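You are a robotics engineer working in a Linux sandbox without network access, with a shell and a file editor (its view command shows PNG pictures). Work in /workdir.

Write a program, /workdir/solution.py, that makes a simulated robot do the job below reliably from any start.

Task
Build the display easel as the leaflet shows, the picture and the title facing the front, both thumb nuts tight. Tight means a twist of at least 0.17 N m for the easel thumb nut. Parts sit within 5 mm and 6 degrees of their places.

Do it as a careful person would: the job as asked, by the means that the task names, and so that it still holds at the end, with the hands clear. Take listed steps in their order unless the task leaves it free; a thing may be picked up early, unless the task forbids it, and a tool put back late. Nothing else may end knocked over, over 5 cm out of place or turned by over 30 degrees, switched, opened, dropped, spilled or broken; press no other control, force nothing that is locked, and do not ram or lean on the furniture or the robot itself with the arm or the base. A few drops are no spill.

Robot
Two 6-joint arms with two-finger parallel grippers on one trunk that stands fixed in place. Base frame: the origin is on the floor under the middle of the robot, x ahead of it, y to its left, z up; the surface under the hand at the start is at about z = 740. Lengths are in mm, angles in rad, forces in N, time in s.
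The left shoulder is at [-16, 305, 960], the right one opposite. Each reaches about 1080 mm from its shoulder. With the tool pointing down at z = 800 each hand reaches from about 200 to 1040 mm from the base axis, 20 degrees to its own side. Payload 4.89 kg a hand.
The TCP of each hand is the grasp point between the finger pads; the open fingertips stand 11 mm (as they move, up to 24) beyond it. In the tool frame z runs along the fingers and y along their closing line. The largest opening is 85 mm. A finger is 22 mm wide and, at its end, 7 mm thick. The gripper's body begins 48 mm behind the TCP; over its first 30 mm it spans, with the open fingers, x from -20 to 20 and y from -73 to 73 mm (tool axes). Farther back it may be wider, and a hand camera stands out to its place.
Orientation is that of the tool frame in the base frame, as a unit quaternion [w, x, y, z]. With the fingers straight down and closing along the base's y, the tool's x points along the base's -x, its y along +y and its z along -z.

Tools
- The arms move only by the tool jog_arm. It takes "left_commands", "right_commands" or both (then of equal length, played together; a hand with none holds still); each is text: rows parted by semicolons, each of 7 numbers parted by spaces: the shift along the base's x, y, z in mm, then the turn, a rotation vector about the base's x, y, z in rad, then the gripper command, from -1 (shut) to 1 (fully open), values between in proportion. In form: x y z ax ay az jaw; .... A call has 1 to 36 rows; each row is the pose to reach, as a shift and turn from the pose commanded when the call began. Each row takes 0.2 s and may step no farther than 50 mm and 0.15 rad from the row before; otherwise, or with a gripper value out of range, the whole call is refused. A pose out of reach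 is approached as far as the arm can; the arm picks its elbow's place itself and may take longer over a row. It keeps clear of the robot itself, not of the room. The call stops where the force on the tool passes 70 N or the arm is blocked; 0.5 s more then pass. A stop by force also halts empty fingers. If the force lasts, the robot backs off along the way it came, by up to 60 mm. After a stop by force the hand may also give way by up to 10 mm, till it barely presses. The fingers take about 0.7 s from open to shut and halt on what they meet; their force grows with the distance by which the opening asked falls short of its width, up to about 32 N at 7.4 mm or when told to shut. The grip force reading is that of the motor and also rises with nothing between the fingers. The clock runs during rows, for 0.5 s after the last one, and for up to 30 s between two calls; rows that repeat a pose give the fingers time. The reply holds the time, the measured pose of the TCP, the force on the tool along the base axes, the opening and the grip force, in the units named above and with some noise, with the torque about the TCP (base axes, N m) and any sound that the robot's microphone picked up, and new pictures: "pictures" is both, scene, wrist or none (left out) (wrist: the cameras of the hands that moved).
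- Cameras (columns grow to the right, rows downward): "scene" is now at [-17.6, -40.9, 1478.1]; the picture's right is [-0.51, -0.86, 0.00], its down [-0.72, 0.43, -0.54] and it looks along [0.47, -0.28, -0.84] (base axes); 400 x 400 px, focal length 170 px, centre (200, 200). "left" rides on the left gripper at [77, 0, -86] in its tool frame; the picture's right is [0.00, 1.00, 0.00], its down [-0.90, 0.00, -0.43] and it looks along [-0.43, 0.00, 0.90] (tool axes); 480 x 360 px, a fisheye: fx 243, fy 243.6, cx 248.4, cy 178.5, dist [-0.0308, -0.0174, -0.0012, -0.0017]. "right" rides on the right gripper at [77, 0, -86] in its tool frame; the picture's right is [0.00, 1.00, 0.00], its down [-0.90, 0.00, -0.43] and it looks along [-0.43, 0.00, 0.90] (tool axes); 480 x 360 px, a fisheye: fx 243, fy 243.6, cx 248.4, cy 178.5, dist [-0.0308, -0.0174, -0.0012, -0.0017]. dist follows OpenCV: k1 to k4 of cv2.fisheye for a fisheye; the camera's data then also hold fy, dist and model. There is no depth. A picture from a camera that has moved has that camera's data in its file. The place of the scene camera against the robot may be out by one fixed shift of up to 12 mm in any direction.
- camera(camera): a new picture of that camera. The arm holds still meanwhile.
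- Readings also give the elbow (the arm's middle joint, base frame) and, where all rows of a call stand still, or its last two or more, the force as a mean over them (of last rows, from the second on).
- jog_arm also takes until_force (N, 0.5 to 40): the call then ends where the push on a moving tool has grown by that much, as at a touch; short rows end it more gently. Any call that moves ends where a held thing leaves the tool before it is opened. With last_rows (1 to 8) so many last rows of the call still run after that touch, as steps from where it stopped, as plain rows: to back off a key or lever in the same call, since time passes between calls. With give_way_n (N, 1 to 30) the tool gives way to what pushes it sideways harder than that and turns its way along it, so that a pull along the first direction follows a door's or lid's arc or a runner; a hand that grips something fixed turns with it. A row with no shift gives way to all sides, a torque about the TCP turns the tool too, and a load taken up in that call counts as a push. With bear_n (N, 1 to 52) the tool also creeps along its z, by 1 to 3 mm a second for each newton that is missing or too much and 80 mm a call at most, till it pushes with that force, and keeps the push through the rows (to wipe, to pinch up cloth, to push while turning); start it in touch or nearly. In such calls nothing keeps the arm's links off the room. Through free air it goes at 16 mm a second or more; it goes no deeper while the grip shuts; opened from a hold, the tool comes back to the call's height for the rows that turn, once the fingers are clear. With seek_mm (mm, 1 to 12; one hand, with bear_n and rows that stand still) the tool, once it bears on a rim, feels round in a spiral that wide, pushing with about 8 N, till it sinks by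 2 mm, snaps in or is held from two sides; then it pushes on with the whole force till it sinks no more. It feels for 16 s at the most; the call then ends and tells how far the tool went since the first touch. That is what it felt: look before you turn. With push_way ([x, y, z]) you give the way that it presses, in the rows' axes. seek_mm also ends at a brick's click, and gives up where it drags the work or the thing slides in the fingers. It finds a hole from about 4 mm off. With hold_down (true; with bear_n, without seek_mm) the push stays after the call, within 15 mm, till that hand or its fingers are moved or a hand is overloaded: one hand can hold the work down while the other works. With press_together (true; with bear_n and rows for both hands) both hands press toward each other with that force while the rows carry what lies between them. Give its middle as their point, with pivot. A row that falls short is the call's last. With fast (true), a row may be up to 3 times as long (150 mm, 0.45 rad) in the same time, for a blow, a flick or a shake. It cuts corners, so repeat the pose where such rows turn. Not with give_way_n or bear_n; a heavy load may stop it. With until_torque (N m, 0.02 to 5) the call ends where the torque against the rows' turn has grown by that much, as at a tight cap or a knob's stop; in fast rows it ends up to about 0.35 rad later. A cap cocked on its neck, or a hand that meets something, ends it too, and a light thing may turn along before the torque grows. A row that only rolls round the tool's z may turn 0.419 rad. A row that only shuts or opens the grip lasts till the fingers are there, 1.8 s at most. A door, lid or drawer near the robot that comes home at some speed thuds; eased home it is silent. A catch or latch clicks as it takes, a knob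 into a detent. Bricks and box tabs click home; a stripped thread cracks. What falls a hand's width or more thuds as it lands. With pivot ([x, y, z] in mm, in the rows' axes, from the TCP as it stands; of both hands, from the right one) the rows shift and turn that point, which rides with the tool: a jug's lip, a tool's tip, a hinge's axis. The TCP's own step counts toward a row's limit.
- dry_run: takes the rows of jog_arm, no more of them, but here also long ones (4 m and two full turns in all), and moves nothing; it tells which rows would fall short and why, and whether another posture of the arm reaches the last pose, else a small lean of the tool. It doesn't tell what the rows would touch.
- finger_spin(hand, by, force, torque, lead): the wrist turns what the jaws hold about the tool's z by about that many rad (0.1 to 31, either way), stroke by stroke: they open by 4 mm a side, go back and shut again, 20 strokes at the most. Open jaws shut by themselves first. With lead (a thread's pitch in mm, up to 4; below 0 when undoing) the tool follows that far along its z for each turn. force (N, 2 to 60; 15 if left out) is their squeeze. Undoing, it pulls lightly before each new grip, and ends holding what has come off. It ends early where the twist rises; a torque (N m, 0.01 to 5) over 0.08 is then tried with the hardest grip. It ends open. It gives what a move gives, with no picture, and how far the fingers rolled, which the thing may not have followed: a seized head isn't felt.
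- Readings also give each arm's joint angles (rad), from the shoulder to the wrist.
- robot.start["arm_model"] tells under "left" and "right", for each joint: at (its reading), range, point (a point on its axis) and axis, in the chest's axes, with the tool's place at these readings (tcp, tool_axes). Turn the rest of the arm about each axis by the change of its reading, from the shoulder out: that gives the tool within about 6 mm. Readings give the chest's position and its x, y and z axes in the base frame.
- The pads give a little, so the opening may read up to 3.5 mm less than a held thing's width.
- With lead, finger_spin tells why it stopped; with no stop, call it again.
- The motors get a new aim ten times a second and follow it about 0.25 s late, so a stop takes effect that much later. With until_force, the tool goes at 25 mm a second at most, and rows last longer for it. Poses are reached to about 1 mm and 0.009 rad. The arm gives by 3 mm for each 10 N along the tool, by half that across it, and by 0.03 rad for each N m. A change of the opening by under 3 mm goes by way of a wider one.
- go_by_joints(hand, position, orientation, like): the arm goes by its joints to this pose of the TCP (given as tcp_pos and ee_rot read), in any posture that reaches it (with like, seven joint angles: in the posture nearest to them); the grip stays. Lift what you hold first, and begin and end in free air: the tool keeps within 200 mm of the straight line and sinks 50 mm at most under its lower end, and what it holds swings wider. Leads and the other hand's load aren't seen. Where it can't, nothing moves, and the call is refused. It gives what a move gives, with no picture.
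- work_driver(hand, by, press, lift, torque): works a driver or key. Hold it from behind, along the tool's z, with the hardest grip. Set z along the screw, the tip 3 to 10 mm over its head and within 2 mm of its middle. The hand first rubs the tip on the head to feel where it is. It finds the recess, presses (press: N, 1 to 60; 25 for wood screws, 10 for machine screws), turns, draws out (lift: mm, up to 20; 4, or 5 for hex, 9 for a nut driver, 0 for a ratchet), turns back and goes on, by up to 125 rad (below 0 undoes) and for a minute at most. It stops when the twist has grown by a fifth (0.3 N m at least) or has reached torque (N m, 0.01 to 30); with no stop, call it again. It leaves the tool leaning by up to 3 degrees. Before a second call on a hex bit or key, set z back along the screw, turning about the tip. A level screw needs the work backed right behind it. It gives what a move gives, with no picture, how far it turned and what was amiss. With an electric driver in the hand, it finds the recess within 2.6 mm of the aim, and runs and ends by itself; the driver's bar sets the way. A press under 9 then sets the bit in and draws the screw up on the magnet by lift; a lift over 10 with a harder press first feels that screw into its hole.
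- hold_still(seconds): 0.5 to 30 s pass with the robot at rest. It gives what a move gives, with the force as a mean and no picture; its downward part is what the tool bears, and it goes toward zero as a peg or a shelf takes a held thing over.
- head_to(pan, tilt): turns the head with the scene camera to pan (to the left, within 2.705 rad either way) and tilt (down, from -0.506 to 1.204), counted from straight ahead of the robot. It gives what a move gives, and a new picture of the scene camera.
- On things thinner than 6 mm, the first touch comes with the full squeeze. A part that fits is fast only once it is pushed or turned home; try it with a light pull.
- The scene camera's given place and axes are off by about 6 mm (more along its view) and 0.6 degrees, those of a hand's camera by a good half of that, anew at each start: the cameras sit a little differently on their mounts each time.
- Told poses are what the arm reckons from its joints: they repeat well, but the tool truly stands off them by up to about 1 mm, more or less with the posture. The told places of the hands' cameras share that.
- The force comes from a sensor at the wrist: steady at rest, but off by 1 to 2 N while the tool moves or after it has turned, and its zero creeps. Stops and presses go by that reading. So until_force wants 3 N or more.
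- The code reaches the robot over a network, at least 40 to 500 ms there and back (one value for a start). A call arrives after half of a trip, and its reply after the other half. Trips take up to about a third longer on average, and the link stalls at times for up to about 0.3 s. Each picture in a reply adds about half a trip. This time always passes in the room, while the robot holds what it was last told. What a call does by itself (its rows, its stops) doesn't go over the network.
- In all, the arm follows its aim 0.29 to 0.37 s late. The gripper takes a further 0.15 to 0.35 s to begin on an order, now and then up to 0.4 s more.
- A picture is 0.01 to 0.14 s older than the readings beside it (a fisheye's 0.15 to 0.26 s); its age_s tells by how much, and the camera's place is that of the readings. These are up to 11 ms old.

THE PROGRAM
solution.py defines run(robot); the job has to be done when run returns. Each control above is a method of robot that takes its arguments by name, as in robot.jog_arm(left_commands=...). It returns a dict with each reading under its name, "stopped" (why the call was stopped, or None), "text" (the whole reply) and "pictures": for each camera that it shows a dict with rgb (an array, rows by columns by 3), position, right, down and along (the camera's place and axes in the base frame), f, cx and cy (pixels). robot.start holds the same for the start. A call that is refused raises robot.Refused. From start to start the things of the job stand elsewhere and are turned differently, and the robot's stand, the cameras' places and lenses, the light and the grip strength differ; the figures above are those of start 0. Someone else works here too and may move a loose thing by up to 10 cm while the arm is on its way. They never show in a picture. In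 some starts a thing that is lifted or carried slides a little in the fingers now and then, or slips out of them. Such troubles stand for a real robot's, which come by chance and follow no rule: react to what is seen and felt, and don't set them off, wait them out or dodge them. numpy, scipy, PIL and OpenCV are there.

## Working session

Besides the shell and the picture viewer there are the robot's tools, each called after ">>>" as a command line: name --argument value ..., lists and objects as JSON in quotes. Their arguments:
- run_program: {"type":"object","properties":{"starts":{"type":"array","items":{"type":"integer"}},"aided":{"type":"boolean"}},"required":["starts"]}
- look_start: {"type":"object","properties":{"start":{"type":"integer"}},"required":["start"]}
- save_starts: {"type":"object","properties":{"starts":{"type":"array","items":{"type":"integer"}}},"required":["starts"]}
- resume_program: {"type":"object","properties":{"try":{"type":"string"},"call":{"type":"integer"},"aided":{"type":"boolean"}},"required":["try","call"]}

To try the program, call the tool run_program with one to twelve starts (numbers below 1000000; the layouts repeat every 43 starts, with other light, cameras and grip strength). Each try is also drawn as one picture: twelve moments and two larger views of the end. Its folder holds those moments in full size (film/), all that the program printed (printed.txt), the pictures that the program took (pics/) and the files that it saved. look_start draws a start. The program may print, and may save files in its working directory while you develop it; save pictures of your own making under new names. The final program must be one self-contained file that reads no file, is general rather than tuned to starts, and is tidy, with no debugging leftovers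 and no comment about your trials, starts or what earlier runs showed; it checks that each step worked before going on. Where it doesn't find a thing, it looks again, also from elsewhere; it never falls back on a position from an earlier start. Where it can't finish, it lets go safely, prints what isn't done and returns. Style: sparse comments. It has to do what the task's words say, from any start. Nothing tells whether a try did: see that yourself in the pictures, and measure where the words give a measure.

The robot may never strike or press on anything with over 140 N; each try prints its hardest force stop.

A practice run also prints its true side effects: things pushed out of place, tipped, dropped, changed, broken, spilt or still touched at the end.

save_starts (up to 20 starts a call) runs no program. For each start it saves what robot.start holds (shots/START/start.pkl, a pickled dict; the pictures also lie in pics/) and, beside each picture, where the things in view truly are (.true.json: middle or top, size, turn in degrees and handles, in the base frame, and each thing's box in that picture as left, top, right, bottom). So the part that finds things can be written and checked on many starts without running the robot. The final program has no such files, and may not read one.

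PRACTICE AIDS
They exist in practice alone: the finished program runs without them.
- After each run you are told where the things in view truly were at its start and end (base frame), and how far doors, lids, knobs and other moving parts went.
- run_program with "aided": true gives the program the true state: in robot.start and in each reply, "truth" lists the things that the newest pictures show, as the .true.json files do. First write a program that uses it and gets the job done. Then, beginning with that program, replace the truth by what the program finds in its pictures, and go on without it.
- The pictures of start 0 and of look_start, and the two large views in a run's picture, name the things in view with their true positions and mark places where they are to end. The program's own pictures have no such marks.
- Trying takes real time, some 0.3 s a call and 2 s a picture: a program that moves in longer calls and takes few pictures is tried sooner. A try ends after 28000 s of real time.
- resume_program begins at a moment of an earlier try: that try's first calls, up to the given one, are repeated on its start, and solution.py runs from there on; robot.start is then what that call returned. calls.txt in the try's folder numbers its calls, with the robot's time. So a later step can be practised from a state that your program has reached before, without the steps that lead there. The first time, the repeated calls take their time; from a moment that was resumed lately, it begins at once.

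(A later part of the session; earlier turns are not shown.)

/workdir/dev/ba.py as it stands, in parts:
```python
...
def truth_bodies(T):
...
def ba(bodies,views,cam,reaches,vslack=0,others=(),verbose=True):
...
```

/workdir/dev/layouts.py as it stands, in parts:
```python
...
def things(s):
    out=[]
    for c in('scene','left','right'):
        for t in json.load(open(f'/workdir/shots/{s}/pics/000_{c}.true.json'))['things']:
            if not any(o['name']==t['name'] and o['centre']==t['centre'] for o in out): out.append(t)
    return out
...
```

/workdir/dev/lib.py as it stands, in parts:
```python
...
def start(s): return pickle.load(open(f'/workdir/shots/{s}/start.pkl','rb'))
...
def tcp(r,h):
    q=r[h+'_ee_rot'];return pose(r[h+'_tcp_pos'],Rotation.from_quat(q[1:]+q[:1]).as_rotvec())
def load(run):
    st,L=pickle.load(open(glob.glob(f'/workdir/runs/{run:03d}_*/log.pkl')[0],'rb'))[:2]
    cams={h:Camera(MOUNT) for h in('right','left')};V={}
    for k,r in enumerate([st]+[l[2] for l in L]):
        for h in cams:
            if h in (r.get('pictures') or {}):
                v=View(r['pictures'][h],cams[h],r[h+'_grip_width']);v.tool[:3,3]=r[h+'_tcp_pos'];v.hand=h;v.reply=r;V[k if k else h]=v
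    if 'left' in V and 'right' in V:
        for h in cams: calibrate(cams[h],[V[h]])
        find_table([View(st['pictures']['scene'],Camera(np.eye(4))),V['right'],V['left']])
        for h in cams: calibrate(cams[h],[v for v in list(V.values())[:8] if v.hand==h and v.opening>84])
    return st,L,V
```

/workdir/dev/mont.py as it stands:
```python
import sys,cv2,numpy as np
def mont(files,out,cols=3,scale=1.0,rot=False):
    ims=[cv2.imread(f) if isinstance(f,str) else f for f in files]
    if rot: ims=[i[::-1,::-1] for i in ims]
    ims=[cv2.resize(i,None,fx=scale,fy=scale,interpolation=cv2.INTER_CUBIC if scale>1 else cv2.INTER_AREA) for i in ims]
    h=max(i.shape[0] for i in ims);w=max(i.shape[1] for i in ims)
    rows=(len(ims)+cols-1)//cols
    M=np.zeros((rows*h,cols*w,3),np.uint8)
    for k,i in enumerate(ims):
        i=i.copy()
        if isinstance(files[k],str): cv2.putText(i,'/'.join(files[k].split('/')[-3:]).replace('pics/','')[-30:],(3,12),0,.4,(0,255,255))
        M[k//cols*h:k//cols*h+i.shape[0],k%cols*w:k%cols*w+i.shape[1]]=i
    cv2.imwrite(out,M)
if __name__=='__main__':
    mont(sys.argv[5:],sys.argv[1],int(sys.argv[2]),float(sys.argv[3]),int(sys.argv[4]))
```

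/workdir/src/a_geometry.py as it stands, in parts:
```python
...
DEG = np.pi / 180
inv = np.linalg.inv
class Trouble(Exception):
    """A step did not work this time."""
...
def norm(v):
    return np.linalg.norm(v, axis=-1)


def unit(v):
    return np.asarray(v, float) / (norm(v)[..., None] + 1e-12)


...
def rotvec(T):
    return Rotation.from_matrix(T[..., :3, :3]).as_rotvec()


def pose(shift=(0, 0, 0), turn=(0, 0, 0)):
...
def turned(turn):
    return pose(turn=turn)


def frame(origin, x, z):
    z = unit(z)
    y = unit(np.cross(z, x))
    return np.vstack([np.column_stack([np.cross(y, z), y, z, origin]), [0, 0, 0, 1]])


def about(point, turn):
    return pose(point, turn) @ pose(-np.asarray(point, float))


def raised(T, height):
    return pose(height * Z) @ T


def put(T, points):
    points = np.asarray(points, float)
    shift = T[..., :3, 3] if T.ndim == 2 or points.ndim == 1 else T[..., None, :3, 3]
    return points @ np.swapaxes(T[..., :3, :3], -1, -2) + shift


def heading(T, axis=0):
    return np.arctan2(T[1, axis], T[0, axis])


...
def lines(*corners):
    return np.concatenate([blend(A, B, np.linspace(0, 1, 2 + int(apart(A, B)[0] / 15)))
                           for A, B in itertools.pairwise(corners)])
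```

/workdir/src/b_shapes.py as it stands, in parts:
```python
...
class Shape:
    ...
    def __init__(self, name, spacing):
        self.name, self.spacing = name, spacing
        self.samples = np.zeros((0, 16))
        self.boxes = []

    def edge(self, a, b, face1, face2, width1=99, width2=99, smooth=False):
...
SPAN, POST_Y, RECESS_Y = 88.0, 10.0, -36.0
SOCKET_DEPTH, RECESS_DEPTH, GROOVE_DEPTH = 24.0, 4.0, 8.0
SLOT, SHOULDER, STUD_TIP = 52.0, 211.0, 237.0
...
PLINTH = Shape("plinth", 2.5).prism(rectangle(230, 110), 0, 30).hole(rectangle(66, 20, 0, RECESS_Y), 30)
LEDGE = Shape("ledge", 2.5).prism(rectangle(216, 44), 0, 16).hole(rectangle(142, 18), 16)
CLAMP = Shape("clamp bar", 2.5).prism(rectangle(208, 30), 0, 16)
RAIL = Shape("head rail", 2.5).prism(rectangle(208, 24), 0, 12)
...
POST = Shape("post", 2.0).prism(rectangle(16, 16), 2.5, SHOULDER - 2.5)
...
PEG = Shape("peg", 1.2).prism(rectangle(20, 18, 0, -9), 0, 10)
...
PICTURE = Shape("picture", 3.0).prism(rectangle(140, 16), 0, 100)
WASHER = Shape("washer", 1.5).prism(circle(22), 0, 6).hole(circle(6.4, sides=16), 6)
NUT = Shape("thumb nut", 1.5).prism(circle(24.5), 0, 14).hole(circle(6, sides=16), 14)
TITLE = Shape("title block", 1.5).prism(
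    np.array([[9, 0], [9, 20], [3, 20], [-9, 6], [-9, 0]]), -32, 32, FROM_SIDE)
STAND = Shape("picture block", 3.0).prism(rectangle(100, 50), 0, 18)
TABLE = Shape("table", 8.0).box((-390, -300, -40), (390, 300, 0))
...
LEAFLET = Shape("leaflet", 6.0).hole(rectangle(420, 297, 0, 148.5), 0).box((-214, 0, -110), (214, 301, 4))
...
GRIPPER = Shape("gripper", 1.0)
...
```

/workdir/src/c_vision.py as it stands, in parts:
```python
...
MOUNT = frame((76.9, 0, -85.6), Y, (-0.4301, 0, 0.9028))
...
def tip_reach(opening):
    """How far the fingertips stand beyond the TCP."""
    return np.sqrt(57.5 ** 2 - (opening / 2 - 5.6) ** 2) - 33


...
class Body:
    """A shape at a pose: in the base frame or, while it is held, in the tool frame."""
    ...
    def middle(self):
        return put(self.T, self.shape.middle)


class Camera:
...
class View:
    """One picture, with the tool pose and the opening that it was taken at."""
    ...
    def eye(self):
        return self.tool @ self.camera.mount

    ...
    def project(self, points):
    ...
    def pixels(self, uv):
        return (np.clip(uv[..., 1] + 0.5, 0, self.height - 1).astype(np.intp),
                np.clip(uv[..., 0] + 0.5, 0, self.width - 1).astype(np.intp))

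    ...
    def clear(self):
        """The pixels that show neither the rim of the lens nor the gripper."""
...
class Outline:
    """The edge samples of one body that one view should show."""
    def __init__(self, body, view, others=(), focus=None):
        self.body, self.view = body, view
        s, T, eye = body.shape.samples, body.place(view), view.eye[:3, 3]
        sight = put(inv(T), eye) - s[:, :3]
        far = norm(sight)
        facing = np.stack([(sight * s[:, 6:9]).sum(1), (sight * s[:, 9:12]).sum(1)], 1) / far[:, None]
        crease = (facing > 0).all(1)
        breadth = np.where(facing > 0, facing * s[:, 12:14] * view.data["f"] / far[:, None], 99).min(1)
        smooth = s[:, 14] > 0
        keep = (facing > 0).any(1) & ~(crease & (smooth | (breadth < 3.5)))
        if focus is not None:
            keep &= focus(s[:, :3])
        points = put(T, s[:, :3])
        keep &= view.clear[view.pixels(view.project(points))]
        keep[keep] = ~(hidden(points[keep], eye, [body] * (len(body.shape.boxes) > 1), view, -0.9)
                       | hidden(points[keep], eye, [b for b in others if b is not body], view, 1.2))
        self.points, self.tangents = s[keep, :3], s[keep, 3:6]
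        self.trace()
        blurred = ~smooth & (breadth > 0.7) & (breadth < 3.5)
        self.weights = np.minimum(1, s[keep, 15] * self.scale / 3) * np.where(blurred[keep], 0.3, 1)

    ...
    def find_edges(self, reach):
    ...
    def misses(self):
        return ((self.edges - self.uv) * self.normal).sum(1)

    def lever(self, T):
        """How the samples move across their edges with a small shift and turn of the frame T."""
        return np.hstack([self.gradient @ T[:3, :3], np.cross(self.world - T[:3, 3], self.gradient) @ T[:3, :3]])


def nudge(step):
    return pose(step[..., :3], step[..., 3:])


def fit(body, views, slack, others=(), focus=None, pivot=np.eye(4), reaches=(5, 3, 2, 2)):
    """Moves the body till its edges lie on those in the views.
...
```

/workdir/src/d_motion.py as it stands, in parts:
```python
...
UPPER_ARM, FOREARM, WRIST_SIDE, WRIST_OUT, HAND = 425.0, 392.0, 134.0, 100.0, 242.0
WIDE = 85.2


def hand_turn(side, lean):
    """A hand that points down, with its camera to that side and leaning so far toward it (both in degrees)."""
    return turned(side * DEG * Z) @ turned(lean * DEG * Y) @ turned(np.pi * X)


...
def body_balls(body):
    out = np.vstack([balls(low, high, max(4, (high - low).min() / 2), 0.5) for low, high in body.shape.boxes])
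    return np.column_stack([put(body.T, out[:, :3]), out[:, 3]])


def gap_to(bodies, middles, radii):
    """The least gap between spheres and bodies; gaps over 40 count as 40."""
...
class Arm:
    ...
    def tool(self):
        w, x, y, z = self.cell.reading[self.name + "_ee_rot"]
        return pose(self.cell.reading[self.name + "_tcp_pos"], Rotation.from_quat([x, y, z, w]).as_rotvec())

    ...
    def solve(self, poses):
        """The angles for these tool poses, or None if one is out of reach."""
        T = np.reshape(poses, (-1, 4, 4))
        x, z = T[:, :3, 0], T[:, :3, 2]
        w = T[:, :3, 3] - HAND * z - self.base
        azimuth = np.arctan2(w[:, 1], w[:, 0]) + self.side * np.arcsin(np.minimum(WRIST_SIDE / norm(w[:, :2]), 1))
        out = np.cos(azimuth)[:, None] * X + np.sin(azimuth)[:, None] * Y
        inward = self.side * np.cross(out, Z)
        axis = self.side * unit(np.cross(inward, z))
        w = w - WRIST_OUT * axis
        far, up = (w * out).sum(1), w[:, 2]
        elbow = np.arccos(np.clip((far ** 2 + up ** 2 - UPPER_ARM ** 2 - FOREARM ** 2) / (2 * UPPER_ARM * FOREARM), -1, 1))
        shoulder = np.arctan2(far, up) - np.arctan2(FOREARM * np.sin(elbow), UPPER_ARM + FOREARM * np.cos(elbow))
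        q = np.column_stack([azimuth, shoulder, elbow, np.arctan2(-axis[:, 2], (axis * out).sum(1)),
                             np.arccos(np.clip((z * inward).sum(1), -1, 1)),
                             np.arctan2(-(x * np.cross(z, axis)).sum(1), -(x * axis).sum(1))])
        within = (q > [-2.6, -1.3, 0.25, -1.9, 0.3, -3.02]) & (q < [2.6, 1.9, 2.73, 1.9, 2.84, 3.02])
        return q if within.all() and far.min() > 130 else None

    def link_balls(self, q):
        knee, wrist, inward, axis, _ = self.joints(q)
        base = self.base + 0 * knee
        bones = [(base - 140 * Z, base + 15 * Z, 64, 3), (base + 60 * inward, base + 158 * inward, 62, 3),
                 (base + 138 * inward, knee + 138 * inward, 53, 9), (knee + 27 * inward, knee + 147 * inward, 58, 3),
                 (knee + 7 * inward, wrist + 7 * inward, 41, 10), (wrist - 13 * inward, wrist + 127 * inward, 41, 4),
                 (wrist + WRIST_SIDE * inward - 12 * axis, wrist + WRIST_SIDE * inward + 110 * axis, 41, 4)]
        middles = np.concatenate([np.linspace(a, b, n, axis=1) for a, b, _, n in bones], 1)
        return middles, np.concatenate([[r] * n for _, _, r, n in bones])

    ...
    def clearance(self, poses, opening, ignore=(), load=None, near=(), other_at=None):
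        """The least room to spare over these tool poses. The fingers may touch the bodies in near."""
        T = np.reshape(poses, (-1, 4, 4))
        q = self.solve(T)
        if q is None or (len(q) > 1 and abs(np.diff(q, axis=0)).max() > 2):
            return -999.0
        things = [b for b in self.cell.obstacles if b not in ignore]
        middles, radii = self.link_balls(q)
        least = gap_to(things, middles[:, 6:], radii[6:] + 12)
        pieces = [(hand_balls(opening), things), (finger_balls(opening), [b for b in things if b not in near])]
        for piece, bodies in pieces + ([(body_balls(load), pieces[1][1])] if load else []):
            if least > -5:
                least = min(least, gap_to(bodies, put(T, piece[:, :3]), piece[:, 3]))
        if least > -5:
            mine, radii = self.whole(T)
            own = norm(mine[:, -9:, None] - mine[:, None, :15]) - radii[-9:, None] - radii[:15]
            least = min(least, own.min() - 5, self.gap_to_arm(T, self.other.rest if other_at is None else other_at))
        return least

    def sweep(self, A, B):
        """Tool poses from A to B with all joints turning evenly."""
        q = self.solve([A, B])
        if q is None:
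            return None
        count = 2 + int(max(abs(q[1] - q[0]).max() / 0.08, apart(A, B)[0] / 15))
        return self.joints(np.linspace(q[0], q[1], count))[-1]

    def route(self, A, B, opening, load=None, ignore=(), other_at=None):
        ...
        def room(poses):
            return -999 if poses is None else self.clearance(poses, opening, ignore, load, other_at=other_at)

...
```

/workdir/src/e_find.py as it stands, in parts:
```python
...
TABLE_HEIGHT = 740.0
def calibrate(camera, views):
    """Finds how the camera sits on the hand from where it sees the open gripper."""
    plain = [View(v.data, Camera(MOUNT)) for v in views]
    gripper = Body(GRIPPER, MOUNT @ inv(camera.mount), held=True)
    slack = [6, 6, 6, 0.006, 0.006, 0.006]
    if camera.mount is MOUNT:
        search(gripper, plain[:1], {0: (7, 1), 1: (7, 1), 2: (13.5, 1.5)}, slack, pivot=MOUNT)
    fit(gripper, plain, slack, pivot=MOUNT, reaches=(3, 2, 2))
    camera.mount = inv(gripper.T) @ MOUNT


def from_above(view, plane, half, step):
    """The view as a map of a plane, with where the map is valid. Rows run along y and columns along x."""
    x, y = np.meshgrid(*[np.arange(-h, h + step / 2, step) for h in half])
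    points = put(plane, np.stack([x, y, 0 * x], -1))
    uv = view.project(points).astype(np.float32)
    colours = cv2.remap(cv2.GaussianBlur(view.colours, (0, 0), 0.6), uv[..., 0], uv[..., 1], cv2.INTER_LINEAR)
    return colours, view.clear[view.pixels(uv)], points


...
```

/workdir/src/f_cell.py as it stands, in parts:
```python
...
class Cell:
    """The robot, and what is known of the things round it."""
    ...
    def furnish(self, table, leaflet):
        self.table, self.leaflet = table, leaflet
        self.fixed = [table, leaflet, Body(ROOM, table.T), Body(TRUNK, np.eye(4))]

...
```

```bash
cd /workdir && python3 - <<'E'
p='src/e_find.py';s=open(p).read()
s=s.replace('''def from_above(''','''def true_up(views, bodies, others):
    """Adjusts the hand cameras' mounts and the poses of level bodies together, till all views agree."""
    cameras = list(dict.fromkeys(v.camera for v in views))
    gripper = Body(GRIPPER, np.eye(4), held=True)
    slack = np.r_[[5, 5, 5, 0.007, 0.007, 0.007] * len(cameras), [5, 5, 0.1] * len(bodies), [0.5] * 3 * len(views)]
    columns = np.split(np.arange(len(slack)), np.cumsum([6] * len(cameras) + [3] * (len(bodies) + len(views))))
    at, total = dict(zip(cameras + bodies + views, columns)), np.zeros(len(slack))
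    for reach in (4, 3, 2, 2, 2):
        H, g = np.diag(slack ** -2.0), -total / slack ** 2
        for view, body in itertools.product(views, bodies + [gripper]):
            o = Outline(body, view, () if body.held else others)
            if not len(o.points):
                continue
            o.find_edges(reach)
            w = o.weights * o.sharp / (1 + (o.misses() / (0.3 * reach)) ** 2) ** 1.5
            J = np.zeros((len(w), len(slack)))
            J[:, at[view.camera]] = -o.lever(view.eye)
            if not body.held:
                J[:, at[body]], J[:, at[view]] = o.lever(pose(body.middle))[:, [0, 1, 5]], -o.gradient
            H, g = H + J.T @ (J * w[:, None]), g + J.T @ (w * o.misses())
        step = np.linalg.solve(H, g)
        total += step
        for camera in cameras:
            camera.mount = camera.mount @ nudge(step[at[camera]])
        for body in bodies:
            body.T = pose(step[at[body]] * [1, 1, 0]) @ about(body.middle, step[at[body]] * Z) @ body.T
        for view in views:
            view.tool = pose(step[at[view]]) @ view.tool


def from_above(''',1)
s=s.replace("plain = [View(v.data, Camera(MOUNT)) for v in views]\n    gripper = Body(GRIPPER, MOUNT @ inv(camera.mount), held=True)","plain = [View(v.data, Camera(MOUNT)) for v in views]\n    gripper = Body(GRIPPER, MOUNT @ inv(camera.mount), held=True)")
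open(p,'w').write(s)
p='src/c_vision.py';s=open(p).read()
s=s.replace("        keep &= view.clear[view.pixels(view.project(points))]\n","        if body.shape is not GRIPPER:\n            keep &= view.clear[view.pixels(view.project(points))]\n")
open(p,'w').write(s)
E
cd dev; python3 - <<'E'
from lib import *
from ba import *
import time
st,L,V=load(9)
B=truth_bodies(L[5][2]['truth']);VV=[V[k] for k in list(V)[:8]]
big=[b for b in B if b.shape in(PLINTH,POST,LEDGE,CLAMP,RAIL)]
for b in B: fit(b,VV,[3,3,0,0,0,.05],B,pivot=inv(b.T)@pose(b.middle))
def rep():
  for h in('right','left'): print(V[h].camera.mount[:3,3],rotvec(inv(MOUNT)@V[h].camera.mount)/DEG)
rep();t=time.time();true_up(VV,[b for b in B if b.shape not in(STAND,TITLE,PICTURE)],B);rep();print(time.time()-t)
T0=B[0].T
for k in list(V)[:9]:
    d=V[k].tool[:3,3]-V[k].reply[V[k].hand+'_tcp_pos'];V[k].tool[:3,3]-=d
    B[0].T=T0;fit(B[0],[V[k]],[3,3,2,0,0,.05],B);print(k,V[k].hand,B[0].middle,'%.2f'%(heading(B[0].T)/DEG),'%.2f'%B[0].match,d)
for k in (32,33,40):
    B[0].T=T0;fit(B[0],[V[k]],[3,3,2,0,0,.05],B);print(k,V[k].hand,B[0].middle,'%.2f'%(heading(B[0].T)/DEG),'%.2f'%B[0].match)
E
```

```text
[ 77.74   1.1  -82.92] [ 0.36  0.87 -0.33]
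[ 76.2   -0.69 -87.15] [ 0.25 -0.1  -0.17]
[ 77.91   2.   -82.57] [ 0.1   0.37 -0.29]
[ 76.01  -0.46 -87.36] [ 0.41 -0.27 -0.21]
1.002159833908081
right right [ 564.01 -290.3   754.24] -84.13 0.92 [ 0.34 -0.56  0.31]
left left [ 564.48 -292.59  753.27] -84.26 0.90 [-0.21  0.35  0.46]
1 right [ 563.82 -291.14  754.29] -84.29 0.95 [0.22 0.24 0.05]
2 right [ 563.97 -290.49  754.07] -84.20 0.93 [ 0.4  -0.37  0.37]
3 right [ 564.89 -291.04  753.28] -84.30 0.96 [-0.29 -0.22  0.64]
4 right [ 564.25 -291.54  753.7 ] -84.21 0.93 [-0.32  0.25  0.62]
5 left [ 564.13 -292.22  753.53] -84.23 0.94 [-0.09  0.29  0.44]
6 left [ 565.11 -293.12  752.64] -84.40 0.93 [-0.13  0.27  0.81]
7 right [ 564.92 -290.86  754.13] -84.20 1.00 [0. 0. 0.]
32 right [ 564.84 -290.22  754.18] -84.04 0.92
33 right [ 564.79 -290.35  754.16] -83.97 0.90
40 right [ 565.03 -290.06  754.12] -83.82 0.84
```

```bash
cd /workdir && python3 - <<'E'
p='src/e_find.py';s=open(p).read()
s=s.replace("[5, 5, 0.1] * len(bodies), [0.5] * 3 * len(views)]","[5, 5, 0.1] * len(bodies), [0.5] * 3 * len(views), 2]")
s=s.replace("""o.lever(pose(body.middle))[:, [0, 1, 5]], -o.gradient
""","""o.lever(pose(body.middle))[:, [0, 1, 5]], -o.gradient
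                J[:, -1] = o.gradient[:, 2]
""")
s=s.replace("body.T = pose(step[at[body]] * [1, 1, 0]) @","body.T = pose([*step[at[body]][:2], step[-1]]) @")
open(p,'w').write(s)
E
cd dev; python3 - <<'E'
from lib import *
from ba import *
from layouts import things
st,L,V=load(9)
B=truth_bodies(L[5][2]['truth']);VV=[V[k] for k in list(V)[:8]]
for b in B: fit(b,VV,[3,3,0,0,0,.05],B,pivot=inv(b.T)@pose(b.middle))
def rep():
  for h in('right','left'): print(V[h].camera.mount[:3,3],rotvec(inv(MOUNT)@V[h].camera.mount)/DEG)
true_up(VV,[b for b in B if b.shape not in(STAND,TITLE,PICTURE)],B);rep();print(B[0].middle)
T0=B[0].T
for k in list(V)[:9]:
    d=V[k].tool[:3,3]-V[k].reply[V[k].hand+'_tcp_pos'];V[k].tool[:3,3]-=d
    B[0].T=T0;fit(B[0],[V[k]],[3,3,2,0,0,.05],B);print(k,V[k].hand,B[0].middle,'%.2f'%(heading(B[0].T)/DEG),'%.2f'%B[0].match,d)
M=[]
for s in range(46):
    d=start(s)
    for h in('left','right'):
        cam=Camera(MOUNT);v=View(d['pictures'][h],cam,WIDE);calibrate(cam,[v]);M.append(np.r_[cam.mount[:3,3],rotvec(inv(MOUNT)@cam.mount)/DEG])
M=np.array(M);print(M.mean(0),M.std(0))
E
```

```text
[ 77.87   2.1  -82.53] [ 0.13  0.32 -0.28]
[ 76.02  -0.51 -87.35] [ 0.41 -0.22 -0.17]
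[ 564.11 -291.31  753.75]
right right [ 564.21 -290.36  753.58] -84.13 0.92 [ 0.16 -0.74 -0.06]
left left [ 564.51 -292.57  752.63] -84.28 0.90 [-0.2   0.5   0.25]
1 right [ 563.82 -291.16  753.87] -84.32 0.95 [ 0.32 -0.02 -0.42]
2 right [ 564.12 -290.54  753.47] -84.21 0.92 [ 0.27 -0.56 -0.05]
3 right [ 564.84 -291.25  753.04] -84.30 0.96 [-0.27 -0.02 -0.11]
4 right [ 564.12 -291.7   753.61] -84.23 0.93 [-0.09  0.38 -0.22]
5 left [ 564.11 -292.1   753.03] -84.25 0.94 [0.03 0.34 0.13]
6 left [ 565.23 -293.04  752.06] -84.42 0.93 [-0.31  0.38  0.55]
7 right [ 564.97 -290.91  754.04] -84.23 1.00 [0. 0. 0.]
[ 77.16   0.41 -85.79  -0.05   0.03   0.05] [2.92 1.89 3.81 0.3  0.24 0.19]
```

```bash
cd /workdir/dev; python3 - <<'E'
from lib import *
from ba import *
T,out=pickle.load(open('/workdir/runs/006_start17/survey.pkl','rb'))
mount,tools,BT=pickle.load(open('/workdir/tmp/ba17.pkl','rb'))
print(mount[:3,3],rotvec(inv(MOUNT)@mount)/DEG,BT[0][:3,3])
ok=[r for t,r in out if not r['stopped'] and 'reach' not in r['text']]
for fs,dx,dy in((1,0,0),(.995,0,0),(1.005,0,0),(1,1.5,0),(1,-1.5,0),(1,0,1.5),(1,0,-1.5)):
    cam=Camera(MOUNT);cam.mount=mount@turned([dy/243,-dx/243,0])
    V=[]
    for r,t in zip(ok,tools):
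        d=dict(r['pictures']['right']);d['f']*=fs;d['fy']*=fs;d['cx']+=dx;d['cy']+=dy
        v=View(d,cam,85.2);v.tool=t;V.append(v)
    B=[b for b in truth_bodies(T) if b.shape in(PLINTH,POST,RAIL,NUT,WASHER)]
    for b,t in zip(B,BT): b.T=t
    print(fs,dx,dy,end=' ');ba(B,V[::2],cam,(3,2,2,2),1.)
E
```

```text
[ 78.06   2.75 -82.4 ] [ 0.    0.24 -0.13] [ 564.67 -290.89  739.5 ]
1 0 0 mad 0.196 in1 0.903 mount [ 77.96   2.79 -82.57] [ 0.    0.23 -0.13] dz 739.41
0.995 0 0 mad 0.215 in1 0.893 mount [ 77.67   2.49 -81.21] [-0.02  0.4  -0.16] dz 738.95
1.005 0 0 mad 0.197 in1 0.899 mount [ 78.33   2.91 -84.02] [ 0.06  0.15 -0.12] dz 739.78
1 1.5 0 mad 0.202 in1 0.905 mount [ 78.02   2.63 -82.5 ] [-0.01  0.66 -0.14] dz 739.34
1 -1.5 0 mad 0.302 in1 0.815 mount [ 77.51   3.   -83.25] [ 0.15  0.07 -0.21] dz 739.97
1 0 1.5 mad 0.217 in1 0.890 mount [ 77.4    2.46 -83.32] [-0.18  0.27 -0.18] dz 739.81
1 0 -1.5 mad 0.256 in1 0.877 mount [ 78.7    3.2  -81.64] [ 0.11  0.21 -0.05] dz 738.93
```

```bash
cd /workdir && python3 - <<'E'
p='src/d_motion.py';s=open(p).read()
s=s.replace('''        """The angles for these tool poses, or None if one is out of reach."""
''','''        """The angles for these tool poses."""
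''')
i=s.index("        q = np.column_stack([azimuth");j=s.index("    def link_balls")
s=s[:i]+'''        return np.column_stack([azimuth, shoulder, elbow, np.arctan2(-axis[:, 2], (axis * out).sum(1)),
                                np.arccos(np.clip((z * inward).sum(1), -1, 1)),
                                np.arctan2(-(x * np.cross(z, axis)).sum(1), -(x * axis).sum(1))])

'''+s[j:]
s=s.replace("WIDE = 85.2\n","JOINT_RANGE = np.array([[-2.6, -1.3, 0.25, -1.9, 0.3, -3.0], [2.6, 1.9, 2.76, 1.9, 2.84, 3.0]])\nWIDE = 85.2\n")
s=s.replace('''        if q is None or (len(q) > 1 and abs(np.diff(q, axis=0)).max() > 2):
            return -999.0
''','''        if len(q) > 1 and abs(np.diff(q, axis=0)).max() > 2:
            return -999.0
        stretch = UPPER_ARM * np.sin(q[:, 1]) + FOREARM * np.sin(q[:, 1] + q[:, 2])
        least = min(400 * np.minimum(q - JOINT_RANGE[0], JOINT_RANGE[1] - q).min(), stretch.min() - 110)
        if least < -40:
            return least
''')
s=s.replace("least = gap_to(things, middles[:, 6:], radii[6:] + 12)","least = min(least, gap_to(things, middles[:, 6:], radii[6:] + 12))")
s=s.replace("            if least > -5:\n","            if least > -40:\n").replace("        if least > -5:\n","        if least > -40:\n")
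s=s.replace('''        if q is None:
            return None
        count''','''        count''')
s=s.replace("return -999 if poses is None else self.clearance","return self.clearance")
open(p,'w').write(s)
p='src/b_shapes.py';s=open(p).read()
s=s.replace("        self.boxes = []\n","        self.boxes, self.grips, self.likenesses = [], [], [np.eye(4)]\n")
open(p,'w').write(s)
E
cat > src/g_plan.py <<'E'

# ---------------------------------------------------------------- planning

HOVER = 55.0


class Grip:
    """A way to hold a part: T is the tool's pose in the part's frame, with the fingertips at tip."""

    def __init__(self, tip, side, lean, width, cost=0.0):
        self.T = pose(tip) @ hand_turn(side, lean) @ pose(-tip_reach(width) * Z)
        self.width, self.cost = width, cost


def corner_drop(lean):
    """How far the lower corner of a leaning fingertip is below its middle."""
    return 11 * abs(np.sin(lean * DEG))


POST.grips = [Grip((0, 6.5 - corner_drop(90 - lean), 100), -90, lean, 16, abs(lean - 55) / 5)
              for lean in (45, 52, 60, 68, 76)]
PEG.grips = [Grip((0, -10.5, 1.2 + corner_drop(lean)), -90, lean, 20, lean - 26) for lean in (26, 33)]
LEDGE.grips = [Grip((-23.5 * s, 0, 2), 90 - 90 * s, 0, 44) for s in (1, -1)]
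PICTURE.grips = [Grip((8 * s, 0, 76), 90 - 90 * s, 0, 16) for s in (1, -1)]
CLAMP.grips = [Grip((0, 0, 2), side, 0, 30) for side in (0, 180)]
RAIL.grips = [Grip((0, 0, 1.5), side, 0, 24) for side in (0, 180)]
WASHER.grips = [Grip((0, 0, 0.8), side, 0, 22, abs(side + 90) / 10) for side in (-90, -45, -135)]
NUT.grips = [Grip((0, 0, 2), side, 0, 24.5, abs(side + 90) / 10) for side in (-90, -45, -135)]
TITLE.grips = [Grip((0, 2, RECESS_DEPTH + 1.5 + corner_drop(lean)), -90, lean, 64, lean - 16) for lean in (16, 24)]
for _shape, _axis, _count in ((POST, Z, 2), (PEG, Y, 2), (LEDGE, Z, 2), (CLAMP, Z, 2), (RAIL, Z, 2),
                              (WASHER, Z, 12), (NUT, Z, 12)):
    _shape.likenesses = [about(_shape.middle, 2 * np.pi * k / _count * _axis) for k in range(_count)]


class Step:
    """Fitting one part. In the plinth's frame: its seat, the stroke that takes it there, and the hand's way out."""

    def __init__(self, name, shape, seat, stroke, way_out):
        self.name, self.shape, self.seat = name, shape, pose(seat)
        self.travel, self.way, self.way_out = norm(stroke), unit(stroke), np.array(way_out, float)


def leaflet_steps():
    def pair(shape, y, z, *rest):
        return [Step(f"{side} {shape.name}", shape, (x, y, z), *rest) for side, x in (("right", SPAN), ("left", -SPAN))]

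    def single(shape, y, z, *rest):
        return [Step(shape.name, shape, (0, y, z), *rest)]

    foot = PLINTH.high[2] - SOCKET_DEPTH
    shoulder, tip, peg = foot + SHOULDER, foot + STUD_TIP, foot + SLOT - 5
    ledge = peg + 9.7
    picture = ledge + LEDGE.high[2] - GROOVE_DEPTH
    clamp = picture + PICTURE.high[2] - CLAMP_GROOVE_DEPTH
    washer = shoulder + RAIL.high[2]
    nut = washer + WASHER.high[2]
    return (pair(POST, POST_Y, foot, -SOCKET_DEPTH * Z, (0, -20, 22))
            + pair(PEG, POST_Y - 8, peg, 28 * Y, (0, -15, 30))
            + single(LEDGE, POST_Y, ledge, (ledge - shoulder) * Z, (0, 0, 190))
            + single(PICTURE, POST_Y, picture, -GROOVE_DEPTH * Z, (0, 0, 50))
            + single(CLAMP, POST_Y, clamp, (clamp - shoulder) * Z, (0, 0, 50))
            + single(RAIL, POST_Y, shoulder, (shoulder - tip) * Z, (0, 0, 40))
            + pair(WASHER, POST_Y, washer, (washer - tip) * Z, (0, 0, 35))
            + pair(NUT, POST_Y, nut, (nut - tip) * Z, (0, 0, 35))
            + single(TITLE, RECESS_Y, PLINTH.high[2] - RECESS_DEPTH, -RECESS_DEPTH * Z, (0, -20, 35)))


class Hold:
    """One arm with one grip on a part; hand is the tool's pose in the frame of the part as it lies."""

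    def __init__(self, arm, grip, hand, opening, cost):
        self.arm, self.grip, self.hand, self.opening, self.cost = arm, grip, hand, opening, cost


def crowding(room):
    return 0.6 * max(0.0, 12 - room)


def hold_for(arm, part, T, grip, likeness=np.eye(4)):
    """How the arm would take the part, lying at T, with this grip; None if there is no room."""
    hand = likeness @ grip.T
    at = T @ hand
    if at[2, 2] > -0.6 or abs(at[2, 1]) > 0.2:
        return None
    poses = [at, raised(at, 20), raised(at, HOVER)]
    for play, cost in ((20, 0), (12, 2), (7, 6)):
        opening = min(WIDE, grip.width + play)
        room = arm.clearance(poses, opening, ignore=[part], near=arm.cell.under(part))
        if room > 1.5:
            return Hold(arm, grip, hand, opening, grip.cost + cost + crowding(room) + abs(arm.solve(at)[0, 5]))
        if room < -8:
            break
    return None


def seatings(cell, step):
    """The arms and grips with which the step's part can be put in, each with a cost."""
    found = []
    for arm, grip in itertools.product(cell.arms, step.shape.grips):
        start, end, out = (cell.plinth.T @ pose(shift) @ step.seat @ grip.T
                           for shift in (-(step.travel + 35) * step.way, 0 * Z, step.way_out))
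        room = arm.clearance(lines(start, end, out), grip.width + 16, ignore=cell.built)
        if room > 2:
            found.append((arm, grip, crowding(room) + abs(arm.solve(end)[0, 5])))
    return found


def best_hold(part, T, seats):
    options = []
    for (arm, grip, cost), likeness in itertools.product(seats, part.shape.likenesses):
        hold = hold_for(arm, part, T, grip, likeness)
        if hold:
            hold.cost += cost + norm(arm.tool[:3, 3] - T[:3, 3]) / 200
            options.append(hold)
    return min(options, key=lambda h: h.cost, default=None)
E
sed -i 's/^SOCKET_DEPTH, RECESS_DEPTH, GROOVE_DEPTH = 24.0, 4.0, 8.0/SOCKET_DEPTH, RECESS_DEPTH, GROOVE_DEPTH, CLAMP_GROOVE_DEPTH = 24.0, 4.0, 8.0, 8.0/' src/b_shapes.py
cat > dev/fake.py <<'E'
from lib import *
from layouts import things
from ba import truth_bodies
R=pickle.load(open('/workdir/tmp/tables.pkl','rb'))
class Fake:
    class Refused(Exception): pass
    def __init__(s,k): s.start=start(k)
def cell_for(k):
    c=Cell(Fake(k));c.furnish(Body(TABLE,R[k][0]),Body(LEAFLET,R[k][1]));c.loose=truth_bodies(things(k))
    c.plinth=c.loose.pop(0);c.built=[c.plinth];c.under=lambda p:[c.table]
    if c.plinth.T[:3,1]@c.table.T[:3,1]<0: c.plinth.T=c.plinth.T@turned(np.pi*Z)
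    return c
if __name__=='__main__':
  import time;t=time.time()
  for k in range(43):
    c=cell_for(k);o=[]
    for st in leaflet_steps():
        S=seatings(c,st);P=[b for b in c.loose if b.shape is st.shape]
        H=[(best_hold(p,p.T,S),p) for p in P];ok=[h for h in H if h[0]]
        a=''.join(sorted({x[0].name[0] for x in S}))
        if ok: h,p=min(ok,key=lambda h:h[0].cost);o.append(f'{a:>2}:{h.arm.name[0].upper()}')
        elif P: p=P[0];o.append(f'{a:>2}:#')
        else: p=None;o.append(f'{a:>2}:?')
        if p: c.loose.remove(p)
        c.built.append(Body(st.shape,c.plinth.T@st.seat))
    print('%2d'%k,*o)
  print(time.time()-t)
E
cd dev; echo "   post post peg  peg  ledg pict clam rail wash wash nut  nut  title"; python3 fake.py
```

```text
   post post peg  peg  ledg pict clam rail wash wash nut  nut  title
 0  l:L lr:R  l:# lr:# lr:# lr:L lr:R  r:#  r:R lr:L  r:R lr:R lr:#
 1 lr:R lr:L lr:L lr:# lr:R lr:L lr:R lr:# lr:L lr:# lr:R lr:R lr:R
 2  r:R lr:L  r:R lr:R  r:R  r:R  r:R  r:#  r:R  r:#  r:R  r:R  r:R
 3  r:R lr:#  r:R lr:R  r:R  r:R  r:R  r:#  r:R  r:R  r:R  r:R  r:R
 4  l:# lr:L  l:# lr:R  r:R  r:R  r:R  r:#  r:R lr:L  r:# lr:L lr:L
 5 lr:R lr:# lr:R lr:R lr:R lr:L lr:R lr:# lr:L lr:R lr:R lr:R lr:R
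 6  r:R lr:R  r:R lr:L  r:R  r:R  r:R  r:#  r:# lr:L  r:R lr:L lr:L
 7 lr:L lr:L lr:L lr:R lr:R lr:L lr:#  l:#  l:L lr:R  l:L lr:R lr:R
 8 lr:L lr:L lr:R lr:L lr:R lr:L lr:#  l:#  l:L lr:R  l:L lr:R lr:R
 9 lr:L lr:# lr:R lr:# lr:L lr:L lr:# lr:#  l:L lr:R  l:# lr:R lr:R
10 lr:R lr:L lr:L lr:# lr:R lr:L lr:R lr:# lr:R lr:R lr:R lr:R lr:R
11  r:R lr:R  r:R lr:L  r:R  r:R  r:R  r:#  r:R lr:L  r:R lr:R lr:R
12  r:R lr:#  r:# lr:#  r:R  r:R  r:#  r:#  r:R  r:#  r:R  r:# lr:R
13  r:R lr:R  r:R lr:R  r:R  r:R  r:R  r:#  r:R  r:R  r:R  r:R  r:R
14  r:R lr:#  r:R lr:L  r:R  r:R  r:#  r:R  r:R  r:R  r:R  r:R lr:R
15 lr:L lr:# lr:R lr:R lr:R lr:L lr:R lr:# lr:R  l:L lr:R  l:# lr:R
16   :# lr:#   :# lr:L lr:# lr:L lr:# lr:#  r:R lr:#  r:R lr:L lr:R
17 lr:R lr:L lr:L lr:L lr:R lr:L  r:#  r:#  r:R lr:#  r:R lr:R lr:R
18 lr:R lr:R lr:L lr:R lr:R lr:L lr:R lr:# lr:R lr:R lr:R lr:R lr:R
19 lr:L lr:R lr:R lr:R lr:R lr:L lr:# lr:# lr:R lr:R lr:R lr:R lr:R
20 lr:R lr:# lr:L lr:L  r:R  r:R  r:R  r:#  r:R  r:R  r:R  r:R lr:R
21 lr:L lr:L lr:R lr:L  r:R  r:R  r:#  r:#  r:R  r:R  r:R  r:R lr:R
22 lr:L lr:# lr:L lr:#  r:R  r:R  r:#  r:#  r:R lr:R  r:R lr:L lr:R
23 lr:R lr:# lr:R lr:L lr:R lr:L lr:R lr:# lr:R lr:R lr:R lr:R lr:R
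24  r:R lr:R  r:R lr:R  r:R  r:R  r:R  r:#  r:R  r:R  r:R  r:R  r:R
25  r:R lr:#  r:R lr:L  r:R  r:R  r:#  r:#  r:R  r:R  r:R  r:R lr:R
26  r:R lr:R  r:# lr:#  r:R  r:R  r:#  r:#  r:R  r:R  r:R  r:R  r:R
27 lr:L lr:R lr:R lr:# lr:R lr:L lr:#  l:#  l:L  l:L  l:L  l:L lr:R
28 lr:L lr:L lr:L lr:R lr:R lr:L  r:#  r:#  r:R lr:#  r:R lr:R lr:R
29  r:R lr:#  r:R lr:L  r:R  r:R  r:R  r:#  r:R  r:R  r:R  r:R  r:R
30 lr:R lr:# lr:L lr:#  r:R  r:R  r:R  r:#  r:R lr:L  r:R lr:R lr:R
31 lr:L lr:L lr:R lr:L lr:R lr:L lr:# lr:# lr:R lr:# lr:R lr:R lr:R
32 lr:R lr:L lr:R lr:#  r:R  r:R  r:#  r:#  r:R lr:L  r:R lr:R lr:R
33 lr:R lr:L lr:R lr:# lr:R lr:L lr:L lr:# lr:R  l:L lr:R  l:L lr:R
34 lr:L lr:L lr:R lr:R  r:R  r:R  r:#  r:#  r:R  r:R  r:R  r:R lr:R
35  r:R lr:L  r:R lr:R  r:R  r:R  r:R  r:#  r:R  r:R  r:R  r:R lr:R
36 lr:L lr:L lr:R lr:L  l:L lr:L  l:#  l:#  l:L  l:L  l:L  l:L lr:R
37 lr:R lr:# lr:R lr:R lr:R lr:L lr:# lr:R lr:R lr:R lr:R lr:R lr:R
38  l:L lr:R  l:L lr:L lr:R lr:L lr:R lr:#  r:R lr:R  r:R lr:R lr:R
39   :# lr:L   :# lr:R  r:R  r:R  r:R  r:#  r:R lr:#  r:R lr:# lr:L
40 lr:R lr:R lr:R lr:# lr:R lr:L lr:R lr:# lr:R lr:R lr:R lr:R lr:R
41 lr:R lr:R lr:L lr:R lr:R lr:L lr:# lr:# lr:R lr:# lr:R lr:R lr:R
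42 lr:R lr:R lr:R lr:R  r:R  r:R  r:#  r:#  r:R  r:R  r:R  r:R lr:R
100.52571654319763
```

```bash
cd /workdir && cat >> src/g_plan.py <<'E'


def resting(part):
    """A frame on the part, under its main box with z up and x along it; and that box's size in this frame."""
    low, high = part.shape.boxes[0]
    up = abs(part.T[2, :3]).argmax()
    along, across = sorted({0, 1, 2} - {up}, key=lambda i: part.shape.low[i] - part.shape.high[i])
    z = np.sign(part.T[2, up]) * np.eye(3)[up]
    return frame((low + high - z * (high - low)) / 2, np.eye(3)[along], z), (high - low)[[along, across, up]]


def plain_holds(cell, part):
    """Ways to lift the part just to set it down elsewhere."""
    level, (length, width, height) = resting(part)
    turns = part.shape.likenesses[:6] if part.shape in (WASHER, NUT) and abs(part.T[2, 2]) > 0.9 else [np.eye(4)]
    grips = [Grip((x, 0, max(1.0, height - 22) + corner_drop(lean)), side, lean, width, abs(lean) / 4 + abs(x) / 8)
             for x in ((0, 45, -45) if length > 150 else (0,)) for side in (0, 180)
             for lean in (0, 12, -12, 26, -26) if abs(lean) < 3 * height]
    holds = [hold_for(arm, part, part.T, grip, turn @ level) for arm in cell.arms for grip in grips for turn in turns]
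    return [h for h in holds if h]


def slides(cell, part):
    """Ways to press the fingertips on the part to slide it over the table."""
    level, (length, _, height) = resting(part)
    opening, sides = (70, (90, -90)) if length > 100 else (4, range(0, 360, 45))
    found = []
    for arm, side, lean in itertools.product(cell.arms, sides, (18, -18, 30, -30, 42, -42)):
        corner = 11 * np.sign(lean) * hand_turn(side, lean)[:3, 0]
        grip = Grip(height * Z - corner, side, lean, opening)
        at = part.T @ level @ grip.T
        room = arm.clearance([at, raised(at, HOVER)], opening, ignore=[part], near=cell.under(part))
        if room > 3:
            found.append(Hold(arm, None, level @ grip.T, opening, 25 + abs(lean) / 4 + 2 * crowding(room)))
    return found


def is_free(cell, part, T, gap):
    """Whether the part would lie on the table at T, that far from all else."""
    corners = put(inv(cell.table.T) @ T, part.shape.corners)
    if (abs(corners[..., :2]) > TABLE.high[:2] - 2 * gap).any():
        return False
    spheres = body_balls(Body(part.shape, np.eye(4)))
    others = [b for b in cell.obstacles if b is not part and b is not cell.table]
    return gap_to(others, put(T, spheres[:, :3]), spheres[:, 3]) > gap


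def better_place(cell, part, seats):
    """A hold and a pose to bring the part to, from which it can be taken as its seat needs it."""
    holds = []
    for group in (plain_holds(cell, part), slides(cell, part)):
        for arm in cell.arms:
            holds += sorted((h for h in group if h.arm is arm), key=lambda h: h.cost)[:6]
    sink = put(part.T, part.shape.corners)[:, 2].min() - TABLE_HEIGHT
    moves = list(itertools.product(range(-600, 601, 30), range(-420, 421, 30), range(-180, 180, 20)))
    moves.sort(key=lambda m: np.hypot(m[0], m[1]) + abs(m[2]) * (0.8 if norm(part.shape.high) > 90 else 0.3))
    ends = np.array(moves) * [1, 1, 0] + put(inv(cell.table.T), part.middle)
    for (x, y, yaw), end in zip(moves, ends):
        if (abs(end[:2]) > TABLE.high[:2] - 40).any() or (part.shape in (WASHER, NUT) and yaw % 60):
            continue
        T = pose(cell.table.T[:3, :3] @ (x, y, -sink * (sink > 4))) @ about(part.middle, yaw * DEG * Z) @ part.T
        if not is_free(cell, part, T, 12):
            continue
        then = best_hold(part, T, seats, 12)
        for hold in sorted(holds, key=lambda h: h.cost) if then else ():
            at = T @ hold.hand
            poses = [at, raised(at, HOVER)] if hold.grip else lines(part.T @ hold.hand, at, raised(at, HOVER))
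            if ((hold.grip or (abs(yaw) < 50 and sink < 4 and is_free(cell, part, lines(part.T, T), 0)))
                    and hold.arm.clearance(poses, hold.opening, ignore=[part], near=[cell.table]) > 2.5):
                return hold, T
    raise Trouble(f"there is no way to take hold of the {part.shape.name}")
E
python3 - <<'E'
p='/workdir/src/g_plan.py';s=open(p).read()
s=s.replace("def hold_for(arm, part, T, grip, likeness=np.eye(4)):","def hold_for(arm, part, T, grip, likeness=np.eye(4), need=1.5):").replace("if room > 1.5:","if room > need:").replace("if room < -8:","if room < need - 8:")
s=s.replace("def best_hold(part, T, seats):","def best_hold(part, T, seats, need=1.5):").replace("hold_for(arm, part, T, grip, likeness)\n","hold_for(arm, part, T, grip, likeness, need)\n")
open(p,'w').write(s)
p='/workdir/dev/fake.py';s=open(p).read()
s=s.replace("        elif P: p=P[0];o.append(f'{a:>2}:#')","""        elif P:
            p=P[0];t1=time.time()
            try:
                if not S: raise Trouble()
                h,T=better_place(c,p,S);d=c.table.T[:3,:3].T@(put(T,p.shape.middle)-p.middle);r=f"{'c' if h.grip else 's'}{h.arm.name[0]}{d[0]:.0f},{d[1]:.0f},{rotvec(T@inv(p.T))[2]/DEG:.0f}"
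            except Trouble: r='FAIL'
            o.append(f'{st.shape.name[-4:]}#{r}'+(f'({time.time()-t1:.0f}s)' if time.time()-t1>3 else ''))""").replace("print('%2d'%k,*o)","print('%2d'%k,*[x for x in o if '#' in x],flush=True)").replace("range(43)","eval(sys.argv[1])")
open(p,'w').write(s)
E
cd dev; export OMP_NUM_THREADS=1 OPENBLAS_NUM_THREADS=1; (timeout 550 python3 fake.py "range(0,21)" > /tmp/o1 & timeout 550 python3 fake.py "range(21,43)" >/tmp/o2; wait); cat /tmp/o1 /tmp/o2
```

```text
 0 peg#cr-0,-0,-80 peg#cr-0,0,80 edge#sr120,30,0 rail#sr-60,0,-0 lock#cl0,0,-40
 1 peg#cr-0,-0,-140 rail#sr-90,0,-0 sher#cr-30,0,0
 2 rail#sr-60,-150,-0 sher#cr-60,0,0(4s)
 3 post#cr30,-0,-20 rail#sr-60,-30,0
 4 post#sr30,-30,20 peg#cl0,0,-40 rail#cr-60,-30,-0  nut#cr-0,30,0
 5 post#sr0,0,-20 rail#sr-60,-0,-0
 6 rail#sr-60,-0,0 sher#cr0,30,-0
 7  bar#cl-30,0,0 rail#sr-150,-90,0
 8  bar#cr-30,0,0 rail#sr-60,-120,20
 9 post#sr0,-0,-40 peg#cr-0,-0,-40  bar#cl-30,-0,0 rail#sr-90,-150,-0  nut#cr-30,-30,-0(3s)
10 peg#sr-60,0,-40 rail#sr-90,-120,-0
11 rail#sr-90,-60,20
12 post#cr-0,-30,0 peg#cr0,-0,40 peg#cl-0,-0,20  bar#cr-30,-0,0 rail#sr-60,0,0 sher#cl0,60,-0  nut#cr0,30,0
13 rail#sr-60,-0,0
14 post#cr30,0,0  bar#cr-30,-30,-0
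15 post#cr0,0,-20 rail#sr-60,-30,0  nut#cr0,-30,-0
16 post#FAIL post#cr30,-0,-0 peg#FAIL edge#cl0,-60,0  bar#cr-30,-30,0 rail#FAIL(26s) sher#cr-0,30,-0
17  bar#cr-30,0,0 rail#sr-120,-60,0 sher#cl-90,0,-0(8s)
18 rail#cr-60,-0,0
19  bar#sr-60,-0,-0 rail#sr-120,-30,-0
20 post#cr30,-0,-20 rail#sr-60,-120,-0
145.9738552570343
21  bar#cr-30,0,0 rail#sr-60,-60,-0
22 post#sr30,-0,-20 peg#cl0,0,20  bar#cr-30,0,-0 rail#sr-120,-0,-0
23 post#cr30,-30,0 rail#sr-60,-0,-0
24 rail#sr-60,0,-0
25 post#cr30,30,0  bar#sr-30,-30,-0 rail#sr-90,-0,20
26 peg#cr0,-0,-40 peg#cr-0,0,60  bar#cr-30,0,-0 rail#sr-90,-60,0
27 peg#cr0,0,-40  bar#FAIL(26s) rail#sr-30,-150,-0
28  bar#cr-30,-0,0 rail#sr-90,-30,20 sher#cr-60,30,0(9s)
29 post#cr30,-0,-0 rail#sr-90,30,0
30 post#cr0,0,-20 peg#sl-60,-30,40 rail#sr-90,-60,20
31  bar#cl-60,-0,0 rail#sr-120,-90,20(3s) sher#cl120,-90,-60(24s)
32 peg#cr0,0,100  bar#sr-60,-90,-0 rail#sr-120,-30,0
33 peg#cl0,0,80 rail#sr-90,-30,-0
34  bar#cr-30,-30,0 rail#sr-90,-0,40
35 rail#sr-90,-180,-0(4s)
36  bar#cr-120,-30,-0 rail#sr-60,-60,-0
37 post#cr30,0,-0  bar#cr-30,-0,-0
38 rail#FAIL(30s)
39 post#FAIL peg#FAIL rail#sr-90,-0,20 sher#sl-180,-30,-0(23s)  nut#cl-0,30,-0
40 peg#sr90,-0,-40 rail#sr-60,-60,-0
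41  bar#sr-30,-30,0 rail#sr-120,-60,40 sher#cl-90,0,-0(11s)
42  bar#cr-60,-0,-0 rail#sr-120,-60,0
225.40251541137695
```

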